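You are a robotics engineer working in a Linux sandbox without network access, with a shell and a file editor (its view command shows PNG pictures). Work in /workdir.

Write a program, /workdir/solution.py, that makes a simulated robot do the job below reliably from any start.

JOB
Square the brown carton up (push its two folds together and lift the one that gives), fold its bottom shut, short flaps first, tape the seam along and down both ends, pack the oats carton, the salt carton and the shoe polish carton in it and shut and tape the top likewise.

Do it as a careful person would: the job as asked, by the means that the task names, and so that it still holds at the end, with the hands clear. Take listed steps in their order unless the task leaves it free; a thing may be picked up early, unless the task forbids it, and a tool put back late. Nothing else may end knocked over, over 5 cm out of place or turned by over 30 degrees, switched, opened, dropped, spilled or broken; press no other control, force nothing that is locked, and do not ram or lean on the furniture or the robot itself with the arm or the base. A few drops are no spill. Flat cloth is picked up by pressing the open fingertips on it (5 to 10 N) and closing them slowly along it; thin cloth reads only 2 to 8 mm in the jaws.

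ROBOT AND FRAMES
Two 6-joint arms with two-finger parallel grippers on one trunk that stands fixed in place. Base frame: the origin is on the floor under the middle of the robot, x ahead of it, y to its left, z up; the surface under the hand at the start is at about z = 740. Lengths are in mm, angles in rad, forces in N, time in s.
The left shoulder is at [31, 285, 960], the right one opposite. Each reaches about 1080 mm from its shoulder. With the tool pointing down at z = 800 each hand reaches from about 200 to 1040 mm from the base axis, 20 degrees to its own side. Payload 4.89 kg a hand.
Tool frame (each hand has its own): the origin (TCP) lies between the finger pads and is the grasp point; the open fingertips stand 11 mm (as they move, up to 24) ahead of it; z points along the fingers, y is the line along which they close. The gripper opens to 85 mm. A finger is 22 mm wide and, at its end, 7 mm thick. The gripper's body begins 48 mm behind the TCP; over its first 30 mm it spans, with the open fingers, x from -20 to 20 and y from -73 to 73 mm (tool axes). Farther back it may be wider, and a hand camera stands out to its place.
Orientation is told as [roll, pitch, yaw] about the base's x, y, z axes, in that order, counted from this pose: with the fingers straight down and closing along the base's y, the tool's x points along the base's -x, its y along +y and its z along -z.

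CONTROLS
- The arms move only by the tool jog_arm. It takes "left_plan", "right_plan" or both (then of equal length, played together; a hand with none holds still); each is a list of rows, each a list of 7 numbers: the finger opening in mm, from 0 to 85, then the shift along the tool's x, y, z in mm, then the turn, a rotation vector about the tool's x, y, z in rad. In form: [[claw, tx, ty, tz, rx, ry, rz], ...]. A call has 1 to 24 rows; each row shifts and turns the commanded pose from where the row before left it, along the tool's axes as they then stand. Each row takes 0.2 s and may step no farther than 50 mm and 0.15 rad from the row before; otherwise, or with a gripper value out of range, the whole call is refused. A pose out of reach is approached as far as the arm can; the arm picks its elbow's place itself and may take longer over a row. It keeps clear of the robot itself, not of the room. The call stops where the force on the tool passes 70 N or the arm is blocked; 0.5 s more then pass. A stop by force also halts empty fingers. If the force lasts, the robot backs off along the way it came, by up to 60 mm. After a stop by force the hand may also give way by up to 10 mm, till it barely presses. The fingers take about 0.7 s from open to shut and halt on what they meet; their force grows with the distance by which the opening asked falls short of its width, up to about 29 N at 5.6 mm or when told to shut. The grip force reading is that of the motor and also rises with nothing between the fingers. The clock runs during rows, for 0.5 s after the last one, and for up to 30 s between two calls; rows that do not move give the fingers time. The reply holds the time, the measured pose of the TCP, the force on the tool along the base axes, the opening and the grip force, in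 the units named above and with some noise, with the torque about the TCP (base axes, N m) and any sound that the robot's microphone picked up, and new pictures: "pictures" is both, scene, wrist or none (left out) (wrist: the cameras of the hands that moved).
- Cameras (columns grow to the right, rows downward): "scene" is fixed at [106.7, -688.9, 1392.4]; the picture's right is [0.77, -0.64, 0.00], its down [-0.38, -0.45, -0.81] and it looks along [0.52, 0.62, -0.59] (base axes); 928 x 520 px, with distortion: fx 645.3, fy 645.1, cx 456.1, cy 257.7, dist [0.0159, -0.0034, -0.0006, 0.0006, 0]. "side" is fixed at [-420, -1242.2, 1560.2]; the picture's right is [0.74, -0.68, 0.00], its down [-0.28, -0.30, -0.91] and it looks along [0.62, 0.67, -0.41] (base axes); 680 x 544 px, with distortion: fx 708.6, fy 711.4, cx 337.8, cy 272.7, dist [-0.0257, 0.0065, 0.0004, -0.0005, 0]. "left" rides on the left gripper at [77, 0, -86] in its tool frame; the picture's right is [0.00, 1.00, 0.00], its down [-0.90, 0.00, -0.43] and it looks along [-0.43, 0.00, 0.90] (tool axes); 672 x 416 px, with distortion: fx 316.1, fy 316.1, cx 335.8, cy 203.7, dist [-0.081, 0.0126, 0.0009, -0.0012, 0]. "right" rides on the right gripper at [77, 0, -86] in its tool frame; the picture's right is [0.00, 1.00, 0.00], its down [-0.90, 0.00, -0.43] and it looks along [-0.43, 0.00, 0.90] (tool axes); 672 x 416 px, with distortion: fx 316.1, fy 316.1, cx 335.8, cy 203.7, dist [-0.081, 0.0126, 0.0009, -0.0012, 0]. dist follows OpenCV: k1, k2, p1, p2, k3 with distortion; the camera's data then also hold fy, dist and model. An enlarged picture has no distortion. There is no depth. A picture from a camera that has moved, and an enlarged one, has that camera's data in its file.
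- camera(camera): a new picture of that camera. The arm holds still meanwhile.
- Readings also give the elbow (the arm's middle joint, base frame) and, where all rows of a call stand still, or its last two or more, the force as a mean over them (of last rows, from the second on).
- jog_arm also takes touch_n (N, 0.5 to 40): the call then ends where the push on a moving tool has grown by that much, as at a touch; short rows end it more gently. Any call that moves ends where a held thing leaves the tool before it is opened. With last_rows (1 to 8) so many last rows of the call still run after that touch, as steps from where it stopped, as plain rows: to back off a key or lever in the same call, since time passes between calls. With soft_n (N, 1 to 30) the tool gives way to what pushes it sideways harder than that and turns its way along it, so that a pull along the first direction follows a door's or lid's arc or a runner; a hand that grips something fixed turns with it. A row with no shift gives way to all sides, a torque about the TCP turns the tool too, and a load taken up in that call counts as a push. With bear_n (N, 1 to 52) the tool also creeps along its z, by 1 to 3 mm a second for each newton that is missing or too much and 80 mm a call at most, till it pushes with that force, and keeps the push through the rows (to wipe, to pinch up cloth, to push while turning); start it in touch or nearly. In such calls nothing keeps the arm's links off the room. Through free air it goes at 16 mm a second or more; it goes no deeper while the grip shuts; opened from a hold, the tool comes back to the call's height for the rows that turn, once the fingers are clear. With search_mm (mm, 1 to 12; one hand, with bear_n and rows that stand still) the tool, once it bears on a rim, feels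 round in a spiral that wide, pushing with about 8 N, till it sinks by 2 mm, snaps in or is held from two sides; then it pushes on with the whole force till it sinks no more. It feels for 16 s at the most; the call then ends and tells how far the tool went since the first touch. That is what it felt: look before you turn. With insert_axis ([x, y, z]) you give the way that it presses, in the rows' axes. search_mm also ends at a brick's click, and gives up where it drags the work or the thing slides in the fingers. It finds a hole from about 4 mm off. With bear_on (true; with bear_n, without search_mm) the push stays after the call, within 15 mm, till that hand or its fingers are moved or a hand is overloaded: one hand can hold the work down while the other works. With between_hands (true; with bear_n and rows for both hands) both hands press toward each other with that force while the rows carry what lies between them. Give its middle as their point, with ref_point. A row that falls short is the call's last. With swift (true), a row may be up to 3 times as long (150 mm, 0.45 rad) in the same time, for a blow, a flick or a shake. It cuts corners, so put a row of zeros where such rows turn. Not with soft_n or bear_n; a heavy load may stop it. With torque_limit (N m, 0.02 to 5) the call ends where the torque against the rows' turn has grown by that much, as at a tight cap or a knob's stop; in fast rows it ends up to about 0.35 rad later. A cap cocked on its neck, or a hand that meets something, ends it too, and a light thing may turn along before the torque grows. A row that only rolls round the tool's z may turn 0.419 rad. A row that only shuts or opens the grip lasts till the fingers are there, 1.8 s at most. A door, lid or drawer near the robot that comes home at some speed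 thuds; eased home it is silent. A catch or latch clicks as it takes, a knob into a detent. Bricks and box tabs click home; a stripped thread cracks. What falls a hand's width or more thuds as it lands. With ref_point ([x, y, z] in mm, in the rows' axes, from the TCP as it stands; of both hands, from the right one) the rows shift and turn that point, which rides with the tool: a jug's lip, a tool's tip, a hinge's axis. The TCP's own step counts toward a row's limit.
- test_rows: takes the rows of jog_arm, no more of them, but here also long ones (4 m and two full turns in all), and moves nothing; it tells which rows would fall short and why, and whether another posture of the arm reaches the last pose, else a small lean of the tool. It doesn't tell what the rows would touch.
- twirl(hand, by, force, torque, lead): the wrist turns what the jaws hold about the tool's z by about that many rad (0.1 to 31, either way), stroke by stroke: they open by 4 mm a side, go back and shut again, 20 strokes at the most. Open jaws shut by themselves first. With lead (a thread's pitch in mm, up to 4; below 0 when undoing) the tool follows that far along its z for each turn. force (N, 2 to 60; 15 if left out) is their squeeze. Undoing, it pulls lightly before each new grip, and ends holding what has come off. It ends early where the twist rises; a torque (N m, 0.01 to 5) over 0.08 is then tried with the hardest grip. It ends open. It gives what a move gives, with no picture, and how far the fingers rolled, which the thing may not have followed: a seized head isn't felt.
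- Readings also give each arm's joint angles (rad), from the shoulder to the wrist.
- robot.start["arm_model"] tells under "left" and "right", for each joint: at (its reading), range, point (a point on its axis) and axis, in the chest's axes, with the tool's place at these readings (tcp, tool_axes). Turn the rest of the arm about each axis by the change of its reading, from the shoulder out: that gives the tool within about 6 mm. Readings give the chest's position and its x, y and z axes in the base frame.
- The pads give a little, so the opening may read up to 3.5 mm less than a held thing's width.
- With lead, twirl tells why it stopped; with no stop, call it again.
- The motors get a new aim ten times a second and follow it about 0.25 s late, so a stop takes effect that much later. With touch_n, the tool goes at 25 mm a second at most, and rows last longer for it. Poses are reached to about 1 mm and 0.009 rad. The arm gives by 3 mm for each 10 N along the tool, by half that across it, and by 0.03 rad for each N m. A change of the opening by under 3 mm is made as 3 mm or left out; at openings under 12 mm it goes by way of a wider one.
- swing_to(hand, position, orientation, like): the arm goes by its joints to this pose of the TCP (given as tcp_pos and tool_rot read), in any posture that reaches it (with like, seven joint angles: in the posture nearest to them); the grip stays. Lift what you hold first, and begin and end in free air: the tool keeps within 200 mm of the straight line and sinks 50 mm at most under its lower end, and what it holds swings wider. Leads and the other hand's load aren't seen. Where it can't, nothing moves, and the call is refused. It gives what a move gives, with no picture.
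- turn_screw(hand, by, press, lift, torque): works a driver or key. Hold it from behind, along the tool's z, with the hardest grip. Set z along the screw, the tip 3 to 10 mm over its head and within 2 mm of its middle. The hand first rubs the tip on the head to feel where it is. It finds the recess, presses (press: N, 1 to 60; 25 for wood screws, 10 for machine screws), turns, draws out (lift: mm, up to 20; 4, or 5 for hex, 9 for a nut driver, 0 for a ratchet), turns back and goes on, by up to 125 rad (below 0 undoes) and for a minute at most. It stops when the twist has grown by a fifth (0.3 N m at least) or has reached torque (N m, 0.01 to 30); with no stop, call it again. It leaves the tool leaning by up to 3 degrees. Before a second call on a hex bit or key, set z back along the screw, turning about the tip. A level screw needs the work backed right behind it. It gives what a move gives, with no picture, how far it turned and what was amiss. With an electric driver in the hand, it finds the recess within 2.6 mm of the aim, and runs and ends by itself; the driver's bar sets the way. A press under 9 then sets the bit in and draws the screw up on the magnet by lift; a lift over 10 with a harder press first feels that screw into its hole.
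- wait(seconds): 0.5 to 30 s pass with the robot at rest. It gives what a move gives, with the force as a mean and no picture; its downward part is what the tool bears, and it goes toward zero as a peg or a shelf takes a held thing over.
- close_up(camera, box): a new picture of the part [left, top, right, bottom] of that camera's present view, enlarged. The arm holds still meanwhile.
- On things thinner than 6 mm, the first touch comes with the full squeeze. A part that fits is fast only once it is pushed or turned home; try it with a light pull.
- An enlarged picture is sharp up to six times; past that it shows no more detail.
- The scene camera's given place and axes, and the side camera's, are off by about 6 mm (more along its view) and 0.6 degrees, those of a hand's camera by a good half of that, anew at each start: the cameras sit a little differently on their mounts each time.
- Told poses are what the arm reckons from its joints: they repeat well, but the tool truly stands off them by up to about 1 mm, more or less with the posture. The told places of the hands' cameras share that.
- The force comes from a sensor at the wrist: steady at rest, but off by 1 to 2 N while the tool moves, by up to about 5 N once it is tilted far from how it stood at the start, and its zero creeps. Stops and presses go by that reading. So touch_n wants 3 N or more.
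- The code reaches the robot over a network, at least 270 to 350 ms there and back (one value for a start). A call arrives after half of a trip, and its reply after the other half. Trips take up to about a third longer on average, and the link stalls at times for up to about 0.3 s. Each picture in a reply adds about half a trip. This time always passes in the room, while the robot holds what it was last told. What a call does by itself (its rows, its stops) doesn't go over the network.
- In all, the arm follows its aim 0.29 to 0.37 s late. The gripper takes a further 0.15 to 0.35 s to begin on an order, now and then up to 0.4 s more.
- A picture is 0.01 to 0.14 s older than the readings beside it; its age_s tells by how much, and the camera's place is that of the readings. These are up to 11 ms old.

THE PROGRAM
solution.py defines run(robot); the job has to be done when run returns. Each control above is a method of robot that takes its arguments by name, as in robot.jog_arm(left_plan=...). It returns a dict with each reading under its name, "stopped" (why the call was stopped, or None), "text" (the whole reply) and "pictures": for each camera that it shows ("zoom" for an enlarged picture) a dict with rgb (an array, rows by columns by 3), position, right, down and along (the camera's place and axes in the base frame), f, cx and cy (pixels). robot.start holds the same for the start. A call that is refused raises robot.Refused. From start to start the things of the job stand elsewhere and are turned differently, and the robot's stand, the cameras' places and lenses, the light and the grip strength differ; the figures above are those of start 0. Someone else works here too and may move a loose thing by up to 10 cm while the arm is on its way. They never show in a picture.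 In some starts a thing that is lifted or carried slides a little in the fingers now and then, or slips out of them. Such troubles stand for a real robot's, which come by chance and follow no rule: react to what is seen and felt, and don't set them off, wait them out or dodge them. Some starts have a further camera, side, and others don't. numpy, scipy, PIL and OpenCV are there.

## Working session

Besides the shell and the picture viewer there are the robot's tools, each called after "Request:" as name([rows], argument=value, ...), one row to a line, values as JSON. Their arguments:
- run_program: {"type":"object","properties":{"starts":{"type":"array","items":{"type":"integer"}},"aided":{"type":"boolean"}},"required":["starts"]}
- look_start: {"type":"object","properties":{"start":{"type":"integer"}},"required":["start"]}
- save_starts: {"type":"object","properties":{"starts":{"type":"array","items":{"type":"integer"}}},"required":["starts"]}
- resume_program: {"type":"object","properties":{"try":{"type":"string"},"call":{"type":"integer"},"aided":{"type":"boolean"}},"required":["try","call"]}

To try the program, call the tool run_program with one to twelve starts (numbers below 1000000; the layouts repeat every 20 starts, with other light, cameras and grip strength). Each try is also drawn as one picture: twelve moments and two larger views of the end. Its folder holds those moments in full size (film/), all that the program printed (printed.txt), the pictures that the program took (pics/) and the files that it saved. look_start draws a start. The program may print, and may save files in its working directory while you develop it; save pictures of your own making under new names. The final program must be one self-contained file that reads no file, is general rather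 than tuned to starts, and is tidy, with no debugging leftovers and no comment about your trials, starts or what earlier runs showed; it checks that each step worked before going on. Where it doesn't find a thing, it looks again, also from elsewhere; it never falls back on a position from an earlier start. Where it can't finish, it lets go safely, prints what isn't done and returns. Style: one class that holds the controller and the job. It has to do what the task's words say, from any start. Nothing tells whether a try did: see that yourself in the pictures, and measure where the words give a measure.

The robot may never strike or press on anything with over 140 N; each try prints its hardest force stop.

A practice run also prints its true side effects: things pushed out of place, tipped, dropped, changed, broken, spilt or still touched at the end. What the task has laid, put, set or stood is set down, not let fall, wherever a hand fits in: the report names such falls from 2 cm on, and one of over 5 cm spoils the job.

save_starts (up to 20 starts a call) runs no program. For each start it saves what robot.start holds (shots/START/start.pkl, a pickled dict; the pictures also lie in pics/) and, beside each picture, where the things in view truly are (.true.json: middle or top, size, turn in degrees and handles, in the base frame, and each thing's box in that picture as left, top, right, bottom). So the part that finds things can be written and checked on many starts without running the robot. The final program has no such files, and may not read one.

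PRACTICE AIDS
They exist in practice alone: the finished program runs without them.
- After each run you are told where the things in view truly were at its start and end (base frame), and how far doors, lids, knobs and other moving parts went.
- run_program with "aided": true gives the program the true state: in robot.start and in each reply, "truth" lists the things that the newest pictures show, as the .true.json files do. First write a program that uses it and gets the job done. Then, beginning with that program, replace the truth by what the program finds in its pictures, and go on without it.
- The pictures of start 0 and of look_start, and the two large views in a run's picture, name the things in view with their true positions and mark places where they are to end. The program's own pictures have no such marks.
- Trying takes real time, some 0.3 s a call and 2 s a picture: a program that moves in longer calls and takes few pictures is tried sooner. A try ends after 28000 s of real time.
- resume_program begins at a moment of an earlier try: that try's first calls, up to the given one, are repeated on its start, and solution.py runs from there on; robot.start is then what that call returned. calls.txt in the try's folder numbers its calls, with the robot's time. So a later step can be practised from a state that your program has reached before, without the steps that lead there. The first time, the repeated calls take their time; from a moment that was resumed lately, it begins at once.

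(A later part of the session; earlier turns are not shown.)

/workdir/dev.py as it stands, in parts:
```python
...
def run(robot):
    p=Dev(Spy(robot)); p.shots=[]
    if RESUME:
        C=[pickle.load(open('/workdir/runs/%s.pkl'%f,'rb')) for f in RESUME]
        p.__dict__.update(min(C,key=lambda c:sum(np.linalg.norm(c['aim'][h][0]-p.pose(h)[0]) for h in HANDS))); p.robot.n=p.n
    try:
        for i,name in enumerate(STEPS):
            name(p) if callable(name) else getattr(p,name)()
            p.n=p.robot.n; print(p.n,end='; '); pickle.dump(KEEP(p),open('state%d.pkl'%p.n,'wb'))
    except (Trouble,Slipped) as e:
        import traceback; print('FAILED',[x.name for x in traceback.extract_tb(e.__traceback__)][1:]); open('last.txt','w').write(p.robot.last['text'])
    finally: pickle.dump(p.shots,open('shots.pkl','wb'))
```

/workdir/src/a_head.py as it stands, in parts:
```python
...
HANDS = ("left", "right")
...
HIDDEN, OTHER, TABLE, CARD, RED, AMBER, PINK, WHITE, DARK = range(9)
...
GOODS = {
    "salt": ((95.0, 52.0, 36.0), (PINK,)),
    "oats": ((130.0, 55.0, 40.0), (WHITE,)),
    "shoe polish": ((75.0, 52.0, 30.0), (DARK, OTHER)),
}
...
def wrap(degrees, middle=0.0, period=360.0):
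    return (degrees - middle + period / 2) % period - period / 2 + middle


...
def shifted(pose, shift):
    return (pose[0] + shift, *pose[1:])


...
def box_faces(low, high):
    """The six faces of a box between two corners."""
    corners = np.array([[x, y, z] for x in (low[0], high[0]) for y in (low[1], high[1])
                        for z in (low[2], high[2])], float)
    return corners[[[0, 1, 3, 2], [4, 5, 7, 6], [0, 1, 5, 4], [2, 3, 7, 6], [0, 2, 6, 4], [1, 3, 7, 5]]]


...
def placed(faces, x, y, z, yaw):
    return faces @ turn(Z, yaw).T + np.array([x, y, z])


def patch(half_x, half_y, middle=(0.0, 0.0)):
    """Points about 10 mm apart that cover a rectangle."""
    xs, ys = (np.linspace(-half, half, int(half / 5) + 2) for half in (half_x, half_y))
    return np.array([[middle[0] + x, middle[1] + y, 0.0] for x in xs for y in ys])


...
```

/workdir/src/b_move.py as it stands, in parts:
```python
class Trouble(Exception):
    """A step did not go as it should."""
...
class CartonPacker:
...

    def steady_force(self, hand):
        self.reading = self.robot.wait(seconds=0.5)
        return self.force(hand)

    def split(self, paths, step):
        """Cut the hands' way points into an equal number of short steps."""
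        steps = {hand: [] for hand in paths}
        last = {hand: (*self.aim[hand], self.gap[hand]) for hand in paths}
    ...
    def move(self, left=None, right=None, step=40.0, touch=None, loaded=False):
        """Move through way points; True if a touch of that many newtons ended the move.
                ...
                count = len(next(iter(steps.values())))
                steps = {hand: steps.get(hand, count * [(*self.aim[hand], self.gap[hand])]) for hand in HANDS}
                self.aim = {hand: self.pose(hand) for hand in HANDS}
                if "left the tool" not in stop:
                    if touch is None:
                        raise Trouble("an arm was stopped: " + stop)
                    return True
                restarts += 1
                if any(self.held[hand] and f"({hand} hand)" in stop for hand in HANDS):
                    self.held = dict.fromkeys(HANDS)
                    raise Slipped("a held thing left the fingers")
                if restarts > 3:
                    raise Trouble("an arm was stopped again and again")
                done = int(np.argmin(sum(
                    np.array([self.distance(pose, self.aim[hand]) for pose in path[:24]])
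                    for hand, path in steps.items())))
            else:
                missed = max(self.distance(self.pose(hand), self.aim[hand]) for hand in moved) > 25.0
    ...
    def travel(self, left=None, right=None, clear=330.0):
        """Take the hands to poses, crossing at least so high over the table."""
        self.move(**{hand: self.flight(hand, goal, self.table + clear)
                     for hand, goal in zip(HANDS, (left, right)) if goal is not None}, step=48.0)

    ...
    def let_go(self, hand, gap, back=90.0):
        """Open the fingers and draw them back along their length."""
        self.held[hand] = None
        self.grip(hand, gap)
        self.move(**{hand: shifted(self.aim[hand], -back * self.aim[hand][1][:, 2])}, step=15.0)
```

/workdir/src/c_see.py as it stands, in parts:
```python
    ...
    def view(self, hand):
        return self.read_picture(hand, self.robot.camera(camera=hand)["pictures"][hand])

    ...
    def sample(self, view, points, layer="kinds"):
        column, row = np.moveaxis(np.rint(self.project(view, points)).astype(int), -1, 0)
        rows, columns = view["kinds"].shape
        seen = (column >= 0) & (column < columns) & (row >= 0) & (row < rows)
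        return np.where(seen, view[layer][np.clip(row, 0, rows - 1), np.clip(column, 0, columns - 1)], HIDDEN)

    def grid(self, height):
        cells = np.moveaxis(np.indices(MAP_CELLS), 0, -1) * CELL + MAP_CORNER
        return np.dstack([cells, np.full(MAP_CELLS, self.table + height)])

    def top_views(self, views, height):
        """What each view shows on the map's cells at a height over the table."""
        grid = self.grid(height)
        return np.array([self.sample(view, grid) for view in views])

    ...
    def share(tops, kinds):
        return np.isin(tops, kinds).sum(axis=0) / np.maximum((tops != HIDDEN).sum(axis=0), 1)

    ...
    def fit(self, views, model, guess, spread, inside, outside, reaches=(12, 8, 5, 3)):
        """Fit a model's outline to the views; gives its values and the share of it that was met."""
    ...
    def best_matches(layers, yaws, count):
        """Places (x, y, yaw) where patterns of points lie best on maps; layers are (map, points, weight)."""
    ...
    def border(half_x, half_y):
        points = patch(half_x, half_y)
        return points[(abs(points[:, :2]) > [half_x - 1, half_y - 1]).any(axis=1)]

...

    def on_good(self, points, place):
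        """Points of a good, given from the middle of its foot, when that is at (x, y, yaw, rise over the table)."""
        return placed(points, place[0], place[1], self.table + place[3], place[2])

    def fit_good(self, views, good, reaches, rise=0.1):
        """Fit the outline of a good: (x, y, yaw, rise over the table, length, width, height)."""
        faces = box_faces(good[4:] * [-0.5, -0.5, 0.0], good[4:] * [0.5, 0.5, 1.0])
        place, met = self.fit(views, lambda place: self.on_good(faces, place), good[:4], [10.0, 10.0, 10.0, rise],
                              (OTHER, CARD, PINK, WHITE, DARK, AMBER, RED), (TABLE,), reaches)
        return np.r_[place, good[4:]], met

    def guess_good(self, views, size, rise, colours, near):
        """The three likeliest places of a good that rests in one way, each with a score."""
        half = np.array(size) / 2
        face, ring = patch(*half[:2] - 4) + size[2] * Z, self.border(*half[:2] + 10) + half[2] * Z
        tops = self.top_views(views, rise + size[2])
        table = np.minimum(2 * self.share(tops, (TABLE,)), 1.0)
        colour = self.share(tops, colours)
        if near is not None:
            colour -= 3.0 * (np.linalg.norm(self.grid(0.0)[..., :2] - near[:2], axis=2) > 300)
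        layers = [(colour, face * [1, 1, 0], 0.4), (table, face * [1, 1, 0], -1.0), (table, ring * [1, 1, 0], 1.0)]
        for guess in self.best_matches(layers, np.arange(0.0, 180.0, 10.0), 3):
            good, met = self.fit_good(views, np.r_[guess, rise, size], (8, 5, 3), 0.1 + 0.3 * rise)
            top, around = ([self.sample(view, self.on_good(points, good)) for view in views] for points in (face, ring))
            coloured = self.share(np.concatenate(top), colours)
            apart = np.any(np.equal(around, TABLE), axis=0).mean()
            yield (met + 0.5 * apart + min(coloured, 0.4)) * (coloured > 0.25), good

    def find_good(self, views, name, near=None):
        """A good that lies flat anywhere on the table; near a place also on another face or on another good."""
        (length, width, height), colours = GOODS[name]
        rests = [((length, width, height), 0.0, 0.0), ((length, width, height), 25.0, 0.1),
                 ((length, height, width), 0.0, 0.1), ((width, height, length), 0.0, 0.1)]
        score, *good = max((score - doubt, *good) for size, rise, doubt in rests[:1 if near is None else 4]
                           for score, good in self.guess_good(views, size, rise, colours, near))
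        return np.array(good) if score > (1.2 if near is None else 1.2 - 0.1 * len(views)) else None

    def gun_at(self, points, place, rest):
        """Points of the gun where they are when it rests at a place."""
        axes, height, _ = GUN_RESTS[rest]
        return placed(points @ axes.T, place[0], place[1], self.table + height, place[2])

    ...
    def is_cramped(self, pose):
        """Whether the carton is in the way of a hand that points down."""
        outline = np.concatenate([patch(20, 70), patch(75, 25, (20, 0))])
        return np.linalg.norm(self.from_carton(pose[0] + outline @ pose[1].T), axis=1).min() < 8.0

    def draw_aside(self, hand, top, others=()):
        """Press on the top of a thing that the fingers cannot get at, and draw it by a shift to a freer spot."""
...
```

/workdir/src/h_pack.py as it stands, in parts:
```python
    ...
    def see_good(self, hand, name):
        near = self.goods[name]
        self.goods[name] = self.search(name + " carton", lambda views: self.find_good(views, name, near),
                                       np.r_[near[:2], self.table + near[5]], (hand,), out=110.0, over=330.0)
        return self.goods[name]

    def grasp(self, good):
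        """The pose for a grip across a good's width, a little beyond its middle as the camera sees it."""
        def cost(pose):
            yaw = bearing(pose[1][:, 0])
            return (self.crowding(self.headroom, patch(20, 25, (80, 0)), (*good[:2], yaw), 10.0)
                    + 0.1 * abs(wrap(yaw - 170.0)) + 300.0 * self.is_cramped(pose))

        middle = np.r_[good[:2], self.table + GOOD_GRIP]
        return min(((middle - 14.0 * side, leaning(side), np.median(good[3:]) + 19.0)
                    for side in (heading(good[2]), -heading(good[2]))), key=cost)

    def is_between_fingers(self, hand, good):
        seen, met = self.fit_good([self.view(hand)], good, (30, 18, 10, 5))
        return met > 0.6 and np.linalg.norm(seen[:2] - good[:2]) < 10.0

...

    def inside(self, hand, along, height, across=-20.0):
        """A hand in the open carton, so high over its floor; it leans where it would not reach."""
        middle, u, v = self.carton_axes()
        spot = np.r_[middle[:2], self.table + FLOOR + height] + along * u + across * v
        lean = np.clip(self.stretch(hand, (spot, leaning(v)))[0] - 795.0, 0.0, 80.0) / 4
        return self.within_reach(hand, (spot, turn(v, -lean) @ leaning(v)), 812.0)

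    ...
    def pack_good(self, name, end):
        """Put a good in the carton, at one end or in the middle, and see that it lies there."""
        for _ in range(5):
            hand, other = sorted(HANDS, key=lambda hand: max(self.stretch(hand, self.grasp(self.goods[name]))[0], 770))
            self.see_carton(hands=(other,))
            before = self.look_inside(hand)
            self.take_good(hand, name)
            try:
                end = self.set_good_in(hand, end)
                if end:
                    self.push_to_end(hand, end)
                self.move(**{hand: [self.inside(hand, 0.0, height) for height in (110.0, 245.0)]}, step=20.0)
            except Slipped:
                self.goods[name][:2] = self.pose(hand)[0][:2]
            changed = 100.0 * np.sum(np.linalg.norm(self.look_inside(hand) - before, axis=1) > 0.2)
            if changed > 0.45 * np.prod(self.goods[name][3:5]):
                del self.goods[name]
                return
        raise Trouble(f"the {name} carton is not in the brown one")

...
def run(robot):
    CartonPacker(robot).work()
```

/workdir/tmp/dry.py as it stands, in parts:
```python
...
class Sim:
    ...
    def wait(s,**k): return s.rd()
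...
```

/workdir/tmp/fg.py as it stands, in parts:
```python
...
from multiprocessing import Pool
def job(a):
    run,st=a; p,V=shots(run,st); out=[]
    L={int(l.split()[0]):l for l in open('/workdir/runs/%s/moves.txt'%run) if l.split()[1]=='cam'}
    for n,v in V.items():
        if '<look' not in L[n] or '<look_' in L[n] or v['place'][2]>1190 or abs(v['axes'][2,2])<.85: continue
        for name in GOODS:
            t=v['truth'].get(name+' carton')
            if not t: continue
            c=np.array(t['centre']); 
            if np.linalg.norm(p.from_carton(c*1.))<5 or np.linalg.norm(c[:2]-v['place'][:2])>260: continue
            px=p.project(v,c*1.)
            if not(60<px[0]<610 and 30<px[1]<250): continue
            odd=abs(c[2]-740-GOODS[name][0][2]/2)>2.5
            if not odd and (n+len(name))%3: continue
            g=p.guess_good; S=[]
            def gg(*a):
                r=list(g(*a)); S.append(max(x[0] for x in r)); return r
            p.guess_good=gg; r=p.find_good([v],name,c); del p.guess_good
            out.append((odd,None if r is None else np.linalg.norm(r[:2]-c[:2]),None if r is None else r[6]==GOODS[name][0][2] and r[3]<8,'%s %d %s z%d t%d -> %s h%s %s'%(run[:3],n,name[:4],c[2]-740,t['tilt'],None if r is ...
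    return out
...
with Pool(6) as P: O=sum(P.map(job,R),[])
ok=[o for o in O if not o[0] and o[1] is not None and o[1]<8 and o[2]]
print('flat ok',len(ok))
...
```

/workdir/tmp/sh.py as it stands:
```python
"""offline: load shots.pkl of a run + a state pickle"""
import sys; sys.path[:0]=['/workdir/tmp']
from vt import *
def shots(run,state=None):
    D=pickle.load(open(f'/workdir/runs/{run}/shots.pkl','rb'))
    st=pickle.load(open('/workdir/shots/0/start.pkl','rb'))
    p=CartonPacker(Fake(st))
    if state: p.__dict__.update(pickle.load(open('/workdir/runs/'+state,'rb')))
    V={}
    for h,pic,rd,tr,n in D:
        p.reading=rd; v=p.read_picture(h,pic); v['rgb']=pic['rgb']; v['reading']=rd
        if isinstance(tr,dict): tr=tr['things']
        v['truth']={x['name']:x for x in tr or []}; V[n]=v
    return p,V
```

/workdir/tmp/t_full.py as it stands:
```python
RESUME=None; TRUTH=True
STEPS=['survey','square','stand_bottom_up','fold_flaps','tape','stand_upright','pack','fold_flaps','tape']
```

```bash
cd /workdir/tmp && sed -i 's/Pool(6)/Pool(2)/' fg.py && OMP_NUM_THREADS=1 python fg.py "[('062_start120','055_start120/state166.pkl'),('063_start127','055_start127/state164.pkl'),('064_start135','055_start135/state170.pkl')]" > fg.txt; sed 's/odd  //; s/  */ /g' fg.txt | paste - - 
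```

```text
flat ok 28	FLAT 056 218 salt z18 t0 -> [0 4] h9+36 [1.8 1.9 1.3 1.2]
056 235 salt z33 t160 -> [-1 5] h20+36 [1.1 1.3 0.9 0.8]	056 241 salt z33 t160 -> [1 3] h25+36 [1.2 1.4 1.1 1. ]
056 247 salt z33 t160 -> [2 6] h24+36 [1.1 1.3 1.2 0.9]	056 253 salt z33 t160 -> [1 5] h25+36 [1.1 1.2 1. 0.9]
056 259 salt z33 t160 -> [1 5] h24+36 [1.1 1.3 1. 0.9]	056 261 salt z33 t160 -> None hNone [0.9 1.2 0.9 0.9]
056 263 salt z33 t160 -> [0 3] h34+36 [1.1 1.5 1. 1.1]	057 267 shoe z26 t90 -> [-1 0] h0+52 [0.9 0.8 1.7 1.4]
057 269 shoe z26 t90 -> [0 0] h0+52 [1.4 1.5 1.7 1.3]	057 276 shoe z26 t90 -> [ 0 -15] h0+30 [1.4 1. 1.5 1.5]
057 283 shoe z26 t90 -> [-2 1] h0+75 [1.1 1.3 1.5 1.7]	057 290 shoe z26 t90 -> [-2 1] h0+75 [1. 1.3 1.4 1.6]
057 292 shoe z26 t90 -> [0 0] h0+52 [1.3 1.4 1.8 1.2]	060 178 oats z41 t20 -> [0 3] h0+40 [1.4 1.4 1.3 1.1]
FLAT 060 178 shoe z15 t0 -> [-11 -9] h0+30 [1.1 1. 1. 1. ]	FLAT 060 200 salt z18 t0 -> [-5 -1] h9+36 [1.6 1.9 1.3 1. ]
060 200 oats z39 t163 -> [ 9 -5] h0+40 [1.5 1.3 1.4 1. ]	FLAT 060 206 salt z18 t0 -> [-5 -2] h10+36 [1.6 1.9 1.2 1. ]
060 206 oats z39 t163 -> [ 8 -2] h0+40 [1.4 1.4 1.3 0.8]	060 230 oats z26 t90 -> [0 0] h0+55 [1.3 1.4 1.5 1. ]
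FLAT 060 236 salt z18 t0 -> [-3 -2] h8+36 [1.6 1.7 0.9 1. ]	060 236 oats z26 t90 -> [0 0] h0+55 [1.2 1.3 1.8 1. ]
060 243 oats z26 t90 -> [0 0] h0+55 [1.3 1.3 1.7 1. ]	FLAT 060 269 salt z18 t180 -> [-7 4] h13+36 [1.6 1.8 1. 1. ]
060 295 salt z35 t22 -> [-3 2] h28+36 [1.2 1.4 1. 1.1]	060 302 salt z35 t22 -> [-9 8] h58+36 [1.3 1.4 1.1 1.3]
FLAT 060 311 salt z18 t0 -> [0 3] h11+36 [1.5 1.7 1.4 1.4]	FLAT 060 317 salt z18 t0 -> [-3 4] h14+36 [1.6 1.8 1.4 1.2]
061 177 oats z54 t3 -> None hNone [1. 1.2 0.9 1. ]	FLAT 061 179 salt z18 t0 -> None hNone [1. 1.1 0.8 0.8]
061 179 oats z54 t3 -> [1 2] h36+40 [1. 1.3 0.8 0.9]	FLAT 061 185 salt z18 t0 -> None hNone [1. 1. 0.7 0.8]
061 185 oats z54 t3 -> None hNone [1. 1.2 0.9 1.1]	061 187 oats z54 t3 -> [1 2] h36+40 [1. 1.4 0.9 0.9]
FLAT 061 187 shoe z15 t0 -> None hNone [0.9 0.9 0.8 0.7]	061 193 oats z32 t37 -> [-3 2] h19+40 [1.4 1.6 1.3 1.1]
061 203 oats z65 t90 -> [15 -7] h0+40 [1.4 1.3 1.2 1.4]	FLAT 055 35 salt z18 t0 -> [-3 6] h14+36 [1.5 1.9 1.5 1. ]
FLAT 055 140 salt z18 t0 -> [-1 1] h21+36 [1.4 1.7 1.5 1.4]	062 184 oats z42 t21 -> [0 3] h0+40 [1.3 1.3 0.9 1.1]
FLAT 062 184 shoe z15 t0 -> [-10 -9] h0+30 [1.1 1. 1.1 0.9]	063 184 oats z54 t3 -> None hNone [1. 1.2 0.9 1. ]
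FLAT 063 184 shoe z15 t0 -> None hNone [1. 1. 1. 0.9]	063 186 oats z54 t3 -> [0 0] h32+40 [1.2 1.4 0.9 0.9]
063 195 oats z54 t3 -> None hNone [1. 1.1 0.9 1. ]	FLAT 063 197 salt z18 t0 -> [ 2 -10] h52+36 [1.1 1.2 0.8 1. ]
063 197 oats z54 t3 -> [0 0] h33+40 [1.2 1.5 1. 1. ]	063 206 oats z39 t18 -> [1 0] h0+40 [1.3 1.4 1.1 1.1]
063 213 oats z39 t18 -> [-16 -40] h0+40 [1.3 1.3 1.2 1. ]	063 219 oats z38 t17 -> [4 0] h0+40 [1.4 1.4 1.3 1.2]
063 226 oats z38 t17 -> [-18 -40] h0+40 [1.3 1.3 1.2 1.1]	063 232 oats z38 t17 -> [4 0] h0+40 [1.4 1.4 1.3 1.3]
063 240 oats z38 t17 -> [-1 2] h9+40 [1.3 1.5 1.1 1.1]	063 247 oats z38 t17 -> [0 0] h0+40 [1.4 1.4 1.2 1.2]
063 271 oats z26 t90 -> [0 1] h0+55 [1.4 1.5 1.8 1.4]	063 278 oats z26 t90 -> [0 1] h0+55 [1.4 1.3 1.8 1.3]
063 300 oats z47 t90 -> [ 6 44] h0+40 [1.3 1.2 1.3 0.9]	063 307 oats z45 t90 -> [ 4 53] h0+40 [1.4 1.3 1.3 0.9]
063 313 oats z43 t90 -> [ 8 63] h0+40 [1.3 1.2 1.2 0.9]	063 320 oats z43 t90 -> [ 3 67] h0+40 [1.2 1.2 1.3 0.9]
063 327 oats z26 t90 -> [0 1] h0+55 [1.1 1.2 1.4 0.9]	063 350 oats z26 t90 -> [0 2] h0+55 [1.3 1.4 1.6 1.1]
063 359 oats z26 t90 -> [0 2] h0+55 [1.3 1.4 1.6 1.1]	063 402 salt z26 t90 -> [-1 0] h16+36 [1.3 1.4 1.3 1.1]
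063 410 salt z26 t90 -> [3 1] h0+36 [1.4 1.5 1.4 1.1]	063 445 salt z48 t0 -> [-2 3] h39+36 [1.3 1.7 1.3 0.9]
FLAT 063 445 shoe z15 t0 -> None hNone [1. 1. 1. 0.9]	063 452 salt z48 t0 -> [-2 3] h38+36 [1.3 1.7 1.2 1.1]
063 459 salt z48 t0 -> [-2 2] h39+36 [1.2 1.7 1.2 1. ]	063 466 salt z48 t0 -> [-2 3] h39+36 [1.2 1.7 1.2 1. ]
FLAT 063 466 shoe z15 t0 -> None hNone [1. 1. 0.9 0.9]	063 473 salt z48 t0 -> [-1 2] h38+36 [1.3 1.7 1.3 1.1]
063 480 salt z48 t0 -> [-3 3] h40+36 [1.2 1.7 1.2 1.1]	063 487 salt z48 t0 -> [-1 2] h40+36 [1.3 1.7 1.3 1.1]
FLAT 063 487 shoe z15 t0 -> None hNone [0.9 0.9 0.8 0.8]	063 494 salt z48 t0 -> [-3 3] h40+36 [1.2 1.7 1.2 1. ]
063 501 salt z48 t0 -> [-1 2] h39+36 [1.3 1.7 1.2 1.1]	063 508 salt z48 t0 -> [-3 3] h39+36 [1.2 1.7 1.2 1. ]
FLAT 063 508 shoe z15 t0 -> None hNone [1. 1. 1. 0.9]	064 189 oats z54 t4 -> [-5 60] h0+40 [1.2 1.3 0.9 0.9]
064 198 oats z54 t4 -> [-6 62] h0+40 [1.3 1.3 0.8 0.9]	064 205 oats z53 t5 -> [3 1] h29+40 [1.1 1.3 1.1 0.8]
FLAT 064 205 shoe z15 t0 -> None hNone [1.1 1.1 1. 0.8]	064 207 oats z53 t5 -> None hNone [1.1 1.2 1.1 0.9]
064 224 salt z41 t151 -> None hNone [1. 1. 0.9 0.7]	FLAT 064 224 oats z20 t0 -> [ 3 -21] h0+40 [1.1 1.1 1. 1. ]
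064 232 salt z41 t151 -> None hNone [1. 1.1 0.9 0.8]	064 239 salt z41 t151 -> None hNone [1. 1.1 0.9 0.8]
```

```bash
cd /workdir && python - <<'E'
s=open('src/c_see.py').read()
a=s.index('    def on_good('); b=s.index('    def gun_at(')
s=s[:a]+'''    def on_good(self, points, place):
        """Points of a good, given from the middle of its foot, when that is at (x, y, yaw, rise over the table)."""
        return placed(points, place[0], place[1], self.table + place[3], place[2])

    def fit_good(self, views, good, colours, reaches):
        """Fit the outline of a good: (x, y, yaw, rise over the table, length, width, height)."""
        faces = box_faces(good[4:] * [-0.5, -0.5, 0.0], good[4:] * [0.5, 0.5, 1.0])
        outside = [kind for kind in OUTS if kind not in colours]
        inside = [kind for kind in range(OTHER, DARK + 1) if kind not in outside]
        place, met = self.fit(views, lambda place: self.on_good(faces, np.r_[place, good[3]]), good[:3],
                              [10.0, 10.0, 10.0], inside, outside, reaches)
        return np.r_[place, good[3:]], met

    def guess_good(self, views, size, rise, colours, near):
        """The three likeliest places of a good that rests in one way, each with a score."""
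        half = np.array(size) / 2
        face, ring = patch(*half[:2] - 4), self.border(*half[:2] + 10)
        tops = self.top_views(views, rise + size[2])
        table = np.minimum(2 * self.share(tops, (TABLE,)), 1.0)
        colour = self.share(tops, colours)
        if near is not None:
            colour -= 3.0 * (np.linalg.norm(self.grid(0.0)[..., :2] - near[:2], axis=2) > 300)
        layers = [(colour, face, 0.4), (table, face, -1.0), (table, ring, 1.0)]
        for guess in self.best_matches(layers, np.arange(0.0, 180.0, 10.0), 3):
            good, met = self.fit_good(views, np.r_[guess, rise, size], colours, (8, 5, 3))
            top, around = ([self.sample(view, self.on_good(points, good)) for view in views]
                           for points in (face + size[2] * Z, ring + half[2] * Z))
            coloured = self.share(np.concatenate(top), colours)
            apart = np.any(np.equal(around, TABLE), axis=0).mean()
            yield (met + 0.5 * apart + min(coloured, 0.4)) * (coloured > 0.25), good

    def find_good(self, views, name, near=None):
        """A good that lies flat anywhere on the table; near a place also on another face or on another good."""
        (length, width, height), colours = GOODS[name]
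        rests = [((length, width, height), 0.0, 0.0), ((length, width, height), 35.0, 0.1),
                 ((length, height, width), 0.0, 0.1), ((width, height, length), 0.0, 0.1)]
        score, *good = max((score - doubt, *good) for size, rise, doubt in rests[:1 if near is None else 4]
                           for score, good in self.guess_good(views, size, rise, colours, near))
        return np.array(good) if score > (1.2 if near is None else 1.2 - 0.1 * len(views)) else None

'''+s[b:]
open('src/c_see.py','w').write(s)
s=open('tmp/fg.py').read()
s=s.replace("def job(a):","import vt,os; vt.OUTS=eval(os.environ['OUTS'])\ndef job(a):")
s=s.replace("            if not odd and (n+len(name))%3: continue\n","            if not odd and (n+len(name))%3 or run[:3]=='063' and n>455: continue\n")
a=s.index('ok=[o for')
s=s[:a]+'''for lab,sel in (('flat',[o for o in O if not o[0]]),('odd',[o for o in O if o[0]])):
    print(lab,len(sel),'none',sum(o[1] is None for o in sel),'<5',sum(o[1] is not None and o[1]<5 for o in sel),'<10',sum(o[1] is not None and o[1]<10 for o in sel),'>20',sum(o[1] is not None and o[1]>20 for o in sel),'notflat',sum(o[2] is not None and not o[2] for o in sel))
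open('fg_%s.txt'%len(vt.OUTS),'w').write(''.join(('odd ' if o[0] else 'FLAT ')+o[3]+'\\n' for o in O if o[1] is None or o[1]>10 or not o[0] and not o[2]))
'''
open('tmp/fg.py','w').write(s)
E
cd tmp; A="[('062_start120','055_start120/state166.pkl'),('063_start127','055_start127/state164.pkl'),('064_start135','055_start135/state170.pkl')]"; for o in "(TABLE,)" "(TABLE,PINK,WHITE,DARK,CARD)" "(TABLE,PINK,DARK)"; do OUTS=$o OMP_NUM_THREADS=1 python fg.py "$A"; done
```

```text
flat 47 none 7 <5 35 <10 37 >20 1 notflat 1
odd 59 none 13 <5 34 <10 36 >20 8 notflat 22
flat 47 none 6 <5 36 <10 37 >20 0 notflat 3
odd 59 none 0 <5 44 <10 53 >20 2 notflat 43
Still running in the background as job /tmp/bash_jobs.1000/278893ef341e (pid 9518).
```

```bash
cd /workdir/tmp; sleep 100; cat /tmp/bash_jobs.1000/278893ef341e/stdout | tail -2; sed 's/  */ /g' fg_5.txt | paste - -
```

```text
flat 47 none 7 <5 37 <10 38 >20 0 notflat 2
odd 59 none 0 <5 39 <10 50 >20 4 notflat 39
odd 056 261 salt z33 t160 -> [8 5] h35+36 [0.9 1.3 0.9 1. ]	FLAT 060 178 shoe z15 t0 -> [-11 -9] h0+30 [1.1 1. 1. 1. ]
odd 060 200 oats z39 t163 -> [ 9 -5] h0+40 [1.6 1.1 1.4 1. ]	FLAT 060 212 oats z20 t180 -> [1 0] h0+55 [1.4 1.2 1.6 0.9]
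FLAT 060 295 shoe z15 t0 -> None hNone [1. 1.1 1.1 0.9]	FLAT 061 179 salt z18 t0 -> [-1 15] h0+36 [1.1 0.8 0.7 1. ]
FLAT 061 185 salt z18 t0 -> [-9 16] h35+36 [1. 1.2 0.8 0.9]	FLAT 061 187 shoe z15 t0 -> None hNone [0.9 0.9 0.8 0.7]
odd 061 203 oats z65 t90 -> [16 -7] h0+40 [1.3 1.2 1.1 1.4]	FLAT 055 140 salt z18 t0 -> [-3 3] h35+36 [1.4 1.6 1.4 1.4]
FLAT 062 184 shoe z15 t0 -> None hNone [0.9 0.9 1.1 0.9]	FLAT 063 184 shoe z15 t0 -> None hNone [1. 1. 1. 0.9]
FLAT 063 197 salt z18 t0 -> [-2 16] h0+36 [1.2 0.9 0.7 0.8]	odd 063 307 oats z45 t90 -> [11 -9] h0+40 [1.3 1.1 1.4 0.9]
FLAT 063 445 shoe z15 t0 -> None hNone [1. 1. 1. 0.9]	FLAT 064 224 oats z20 t0 -> None hNone [1. 1. 1. 1.]
odd 064 232 salt z41 t151 -> [-5 22] h35+36 [1.2 1.4 0.8 1.1]	odd 064 239 salt z41 t151 -> [-6 24] h35+36 [1.2 1.4 0.8 1.1]
```

```bash
cd /workdir && python - <<'E'
def sub(f,a,b):
    s=open(f).read(); assert s.count(a)==1,(f,a,s.count(a)); open(f,'w').write(s.replace(a,b))
sub('src/c_see.py','for kind in OUTS if','for kind in (TABLE, CARD, PINK, WHITE, DARK) if')
sub('src/c_see.py','((length, width, height), 35.0, 0.1)','((length, width, height), 35.0, 0.15)')
sub('src/h_pack.py','np.r_[near[:2], self.table + near[5]], (hand,)','self.on_good(near[6] * Z, near), (hand,)')
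sub('src/h_pack.py','np.median(good[3:]) + 19.0','np.median(good[4:]) + 19.0')
sub('src/h_pack.py','self.goods[name][3:5]','self.goods[name][4:6]')
s=open('src/h_pack.py').read()
a=s.index('    def is_between_fingers('); b=s.index('    def inside(')
s=s[:a]+'''    def is_between_fingers(self, hand, name):
        good = self.goods[name]
        seen, met = self.fit_good([self.view(hand)], good, GOODS[name][1], (30, 18, 10, 5))
        return met > 0.6 and np.linalg.norm(seen[:2] - good[:2]) < 10.0

    def grip_good(self, hand, good):
        """Shut the fingers little by little until they hold a good gently; small steps go by way of a wider one."""
        gap, force = self.gap[hand] - 4.0, 0.0
        while force < 8.0 and gap > good[4:].min() - 10.0:
            gap -= np.clip((11.0 - force) / 4.4, 1.0, 2.5)
            self.move(**{hand: [(*self.aim[hand], gap + 6.0), (*self.aim[hand], gap)]}, loaded=True)
            force = self.reading[hand + "_grip_force"]
        return force >= 8.0 and self.reading[hand + "_finger_gap"] < np.median(good[4:]) + 8.0

    def take_good(self, hand, name):
        """Take a good; one that stands on end or that the fingers cannot get at is first drawn aside."""
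        last, hindered = np.zeros(2), False
        for _ in range(10):
            good = self.see_good(hand, name)
            pose, moved, last = self.grasp(good), np.linalg.norm(good[:2] - last), good[:2].copy()
            if good[6] > good[4] or self.is_cramped(pose) or hindered and moved < 25.0:
                others = [other[:2] for other in self.goods.values() if other is not good]
                good[:2] += self.draw_aside(hand, self.on_good(good[6] * Z, good), others)
                hindered = False
                continue
            self.travel(**{hand: shifted(pose, 125.0 * Z)})
            self.move(**{hand: pose}, step=4.0, touch=6.0)
            hindered = self.aim[hand][0][2] > pose[0][2] + good[3] + 5.0
            if not hindered and (moved < 6.0 or self.is_between_fingers(hand, name)):
                if self.grip_good(hand, good):
                    self.held[hand] = name
                    return
                hindered = True
            self.let_go(hand, pose[2], 60.0)
        raise Trouble(f"the {name} carton could not be taken")

'''+s[b:]
open('src/h_pack.py','w').write(s)
sub('src/b_move.py','''                if any(self.held[hand] and f"({hand} hand)" in stop for hand in HANDS):
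''','''                if any(self.held[hand] and self.is_empty(hand) for hand in HANDS):
''')
sub('src/b_move.py','''    def steady_force(self, hand):
        self.reading = self.robot.wait(seconds=0.5)
        return self.force(hand)
''','''    def steady_force(self, hand):
        self.reading = self.robot.wait(seconds=0.5)
        return self.force(hand)

    def is_empty(self, hand):
        return self.reading[hand + "_grip_force"] < 1.5 or self.reading[hand + "_finger_gap"] < 10.0
''')
sub('dev.py',"p.robot.n=p.n","p.robot.n=p.n; p.goods={k:g if len(g)==7 else np.insert(g,3,0.) for k,g in p.goods.items()}")
E
sed -i "s/^import vt,os; vt.OUTS.*/import vt; vt.OUTS=()/" tmp/fg.py
cat > tmp/sv.py <<'E'
from sh import *
from multiprocessing import Pool
def job(run):
    p,V=shots(run,run+'/state9.pkl'); vs=[V[n] for n in sorted(V)[:6]]; T={}
    for v in vs: T.update(v['truth'])
    o=[]
    for name in GOODS:
        g=p.guess_good; S=[]
        def gg(*a):
            r=list(g(*a)); S.extend(sorted(x[0] for x in r)[::-1]); return r
        p.guess_good=gg; r=p.find_good(vs,name); del p.guess_good; t=T[name+' carton']
        o.append((np.nan,np.nan,S[0],S[1]) if r is None else (np.linalg.norm(r[:2]-t['centre'][:2]),abs(wrap(r[2]-t['yaw'],0,180)),S[0],S[1]))
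    return o
R=[r.split('/')[-2] for r in sorted(glob.glob('/workdir/runs/*/state9.pkl')) if r.split('/')[-2][:3] in('046','047','049','055')]
with Pool(2) as P: O=np.array(P.map(job,R))
print(len(R),'max',O.max(0).round(2).tolist(),'\nmin score',O[...,2].min(0).round(2).tolist())
E
cd tmp; OMP_NUM_THREADS=1 python sv.py
```

```text
30 max [[4.34, 5.58, 1.72, 1.12], [3.16, 1.39, 1.89, 1.87], [5.31, 6.51, 1.74, 0.99]] 
min score [1.28, 1.73, 1.41]
```

```bash
cd /workdir; cat mk.sh; wc -l src/*.py; cp tmp/t_full.py /tmp/t_full_copy.py; cat t.py; ./mk.sh dev.py t.py
```

```text
#!/bin/bash
cat src/*.py "$@" > solution.py; python lint.py
  191 src/a_head.py
  179 src/b_move.py
  413 src/c_see.py
  176 src/d_square.py
   90 src/e_flaps.py
  149 src/f_gun.py
  121 src/g_tape.py
  151 src/h_pack.py
 1470 total
TRUTH=True
def tg(p,n):
    t=p.robot.truth.get(n+' carton'); m,u,v=p.carton_axes()
    c=np.array(t['centre'],float); return '%s u%d v%d z%d t%d'%(n[:4],(c-m)@u,(c-m)@v,c[2]-740,t['tilt'])
def drops(s):
    rng=np.random.default_rng(int(s.carton['middle'][0]*10)+SEED); hand='left'; m,u,v=s.carton_axes()
    for name in NAMES:
        s.take_good(hand,name)
        for kind in KINDS:
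            if kind=='on':
                o=min((g for n,g in s.goods.items() if n!=name),key=lambda g:np.linalg.norm(g[:2]-m[:2])); at=np.r_[o[:2],0]+rng.uniform(25,55)*heading(rng.uniform(0,360))
            else:
                at=m+(rng.uniform(-110,0)*u+(88+rng.uniform(30,55))*v if rng.random()<.6 else -(124+rng.uniform(30,55))*u+rng.uniform(20,88)*v)
            at[2]=s.table+253
            s.travel(left=(at,leaning(heading(rng.uniform(60,200)))),clear=255.); s.held[hand]=None; s.grip(hand,85); s.robot.wait(seconds=1); s.view(hand)
            print('\n%d %s'%(s.robot.n,kind),tg(s,name),end=' '); s.goods[name][:2]=at[:2]
            s.take_good(hand,name); print('ok',s.robot.n,end=' ')
        s.set_good_in(hand,{'oats':-1,'salt':1}.get(name,0)); s.move(left=[s.inside(hand,0.,h) for h in (110.,245.)],step=20.); del s.goods[name]
STEPS=[drops]
RESUME=['055_start135/state170','055_start139/state168','055_start123/state171','055_start130/state171','055_start120/state166','055_start127/state164']
SEED=0; NAMES=['oats','salt']; KINDS=['on','wall','on','wall']
```

```bash
cd /workdir; cat src/h_pack.py
```

```text
    # ------------------------------------------------------------------ packing

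    def see_good(self, hand, name):
        near = self.goods[name]
        self.goods[name] = self.search(name + " carton", lambda views: self.find_good(views, name, near),
                                       self.on_good(near[6] * Z, near), (hand,), out=110.0, over=330.0)
        return self.goods[name]

    def grasp(self, good):
        """The pose for a grip across a good's width, a little beyond its middle as the camera sees it."""
        def cost(pose):
            yaw = bearing(pose[1][:, 0])
            return (self.crowding(self.headroom, patch(20, 25, (80, 0)), (*good[:2], yaw), 10.0)
                    + 0.1 * abs(wrap(yaw - 170.0)) + 300.0 * self.is_cramped(pose))

        middle = np.r_[good[:2], self.table + GOOD_GRIP]
        return min(((middle - 14.0 * side, leaning(side), np.median(good[4:]) + 19.0)
                    for side in (heading(good[2]), -heading(good[2]))), key=cost)

    def is_between_fingers(self, hand, name):
        good = self.goods[name]
        seen, met = self.fit_good([self.view(hand)], good, GOODS[name][1], (30, 18, 10, 5))
        return met > 0.6 and np.linalg.norm(seen[:2] - good[:2]) < 10.0

    def grip_good(self, hand, good):
        """Shut the fingers little by little until they hold a good gently; small steps go by way of a wider one."""
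        gap, force = self.gap[hand] - 4.0, 0.0
        while force < 8.0 and gap > good[4:].min() - 10.0:
            gap -= np.clip((11.0 - force) / 4.4, 1.0, 2.5)
            self.move(**{hand: [(*self.aim[hand], gap + 6.0), (*self.aim[hand], gap)]}, loaded=True)
            force = self.reading[hand + "_grip_force"]
        return force >= 8.0 and self.reading[hand + "_finger_gap"] < np.median(good[4:]) + 8.0

    def take_good(self, hand, name):
        """Take a good; one that stands on end or that the fingers cannot get at is first drawn aside."""
        last, hindered = np.zeros(2), False
        for _ in range(10):
            good = self.see_good(hand, name)
            pose, moved, last = self.grasp(good), np.linalg.norm(good[:2] - last), good[:2].copy()
            if good[6] > good[4] or self.is_cramped(pose) or hindered and moved < 25.0:
                others = [other[:2] for other in self.goods.values() if other is not good]
                good[:2] += self.draw_aside(hand, self.on_good(good[6] * Z, good), others)
                hindered = False
                continue
            self.travel(**{hand: shifted(pose, 125.0 * Z)})
            self.move(**{hand: pose}, step=4.0, touch=6.0)
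            hindered = self.aim[hand][0][2] > pose[0][2] + good[3] + 5.0
            if not hindered and (moved < 6.0 or self.is_between_fingers(hand, name)):
                if self.grip_good(hand, good):
                    self.held[hand] = name
                    return
                hindered = True
            self.let_go(hand, pose[2], 60.0)
        raise Trouble(f"the {name} carton could not be taken")

    def inside(self, hand, along, height, across=-20.0):
        """A hand in the open carton, so high over its floor; it leans where it would not reach."""
        middle, u, v = self.carton_axes()
        spot = np.r_[middle[:2], self.table + FLOOR + height] + along * u + across * v
        lean = np.clip(self.stretch(hand, (spot, leaning(v)))[0] - 795.0, 0.0, 80.0) / 4
        return self.within_reach(hand, (spot, turn(v, -lean) @ leaning(v)), 812.0)

    def look_inside(self, hand):
        """The colours of what lies in the carton, at points 10 mm apart."""
        self.travel(**{hand: (*self.inside(hand, 0.0, 260.0), 85.0)}, clear=270.0)
        view, (x, y, _) = self.view(hand), self.carton["middle"]
        spots = placed(patch(110, 75), x, y, self.table + FLOOR + 35.0, self.carton["yaw"])
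        return np.column_stack([weight * self.sample(view, spots, layer)
                                for layer, weight in (("red", 1.0), ("blue", 1.0), ("light", 0.4))])

    def set_good_in(self, hand, wanted):
        """Lower the held good in until it rests, and let it go; gives the end at which there was room for it."""
        for end in (wanted, wanted, 1, -1, 0):
            above = self.inside(hand, 38.0 * end, 245.0)
            self.travel(**{hand: above}, clear=255.0)
            if not self.move(**{hand: self.inside(hand, 38.0 * end, 75.0)}, step=5.0, touch=6.0):
                self.feel_down(hand, 62.0)
                self.let_go(hand, self.gap[hand] + 17.0, 55.0)
                return end
            self.move(**{hand: above}, step=15.0)
            self.see_carton(hands=set(HANDS) - {hand})
        raise Trouble(f"the {self.held[hand]} carton does not go in")

    def push_to_end(self, hand, end):
        """Push the good that was set down last on to one end of the carton."""
        above, behind, pushed = (self.inside(hand, along * end, height, -15.0)
                                 for along, height in ((-16.0, 100.0), (-16.0, 38.0), (44.0, 38.0)))
        self.move(**{hand: [self.inside(hand, 0.0, 100.0), (*above, 0.0)]}, step=15.0)
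        self.move(**{hand: [behind, pushed]}, step=5.0, touch=8.0)
        self.move(**{hand: shifted(self.aim[hand], 50.0 * Z - 8.0 * end * heading(self.carton["yaw"]))}, step=15.0)

    def pack_good(self, name, end):
        """Put a good in the carton, at one end or in the middle, and see that it lies there."""
        for _ in range(5):
            hand, other = sorted(HANDS, key=lambda hand: max(self.stretch(hand, self.grasp(self.goods[name]))[0], 770))
            self.see_carton(hands=(other,))
            before = self.look_inside(hand)
            self.take_good(hand, name)
            try:
                end = self.set_good_in(hand, end)
                if end:
                    self.push_to_end(hand, end)
                self.move(**{hand: [self.inside(hand, 0.0, height) for height in (110.0, 245.0)]}, step=20.0)
            except Slipped:
                self.goods[name][:2] = self.pose(hand)[0][:2]
            changed = 100.0 * np.sum(np.linalg.norm(self.look_inside(hand) - before, axis=1) > 0.2)
            if changed > 0.45 * np.prod(self.goods[name][4:6]):
                del self.goods[name]
                return
        raise Trouble(f"the {name} carton is not in the brown one")

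    def pack(self):
        for name, end in (("oats", -1), ("salt", 1), ("shoe polish", 0)):
            self.pack_good(name, end)
        self.see_carton()

    # ------------------------------------------------------------------ the job

    def stand_down(self):
        """Set down whatever a hand still holds, and lift both hands clear."""
        for hand in HANDS:
            with suppress(Trouble, Slipped, self.robot.Refused):
                self.aim[hand] = self.pose(hand)
                if self.held[hand]:
                    self.feel_down(hand, self.aim[hand][0][2] - self.table)
                    self.let_go(hand, 85.0)
                self.move(**{hand: self.flight(hand, self.aim[hand], self.table + 330.0)[0]}, step=15.0)

    def work(self):
        steps = [("finding the things", self.survey),
                 ("squaring the carton", self.square),
                 ("standing it bottom up", self.stand_bottom_up),
                 ("folding its bottom", self.fold_flaps),
                 ("taping its bottom", self.tape),
                 ("standing it upright", self.stand_upright),
                 ("packing the goods", self.pack),
                 ("folding its top", self.fold_flaps),
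                 ("taping its top", self.tape)]
        try:
            while steps:
                steps[0][1]()
                steps.pop(0)
        except (Trouble, Slipped, self.robot.Refused) as trouble:
            self.stand_down()
            print(f"Stopped because {trouble}. Not done: {', '.join(name for name, _ in steps)}.")
        else:
            print("The carton is packed and taped shut.")


def run(robot):
    CartonPacker(robot).work()
```

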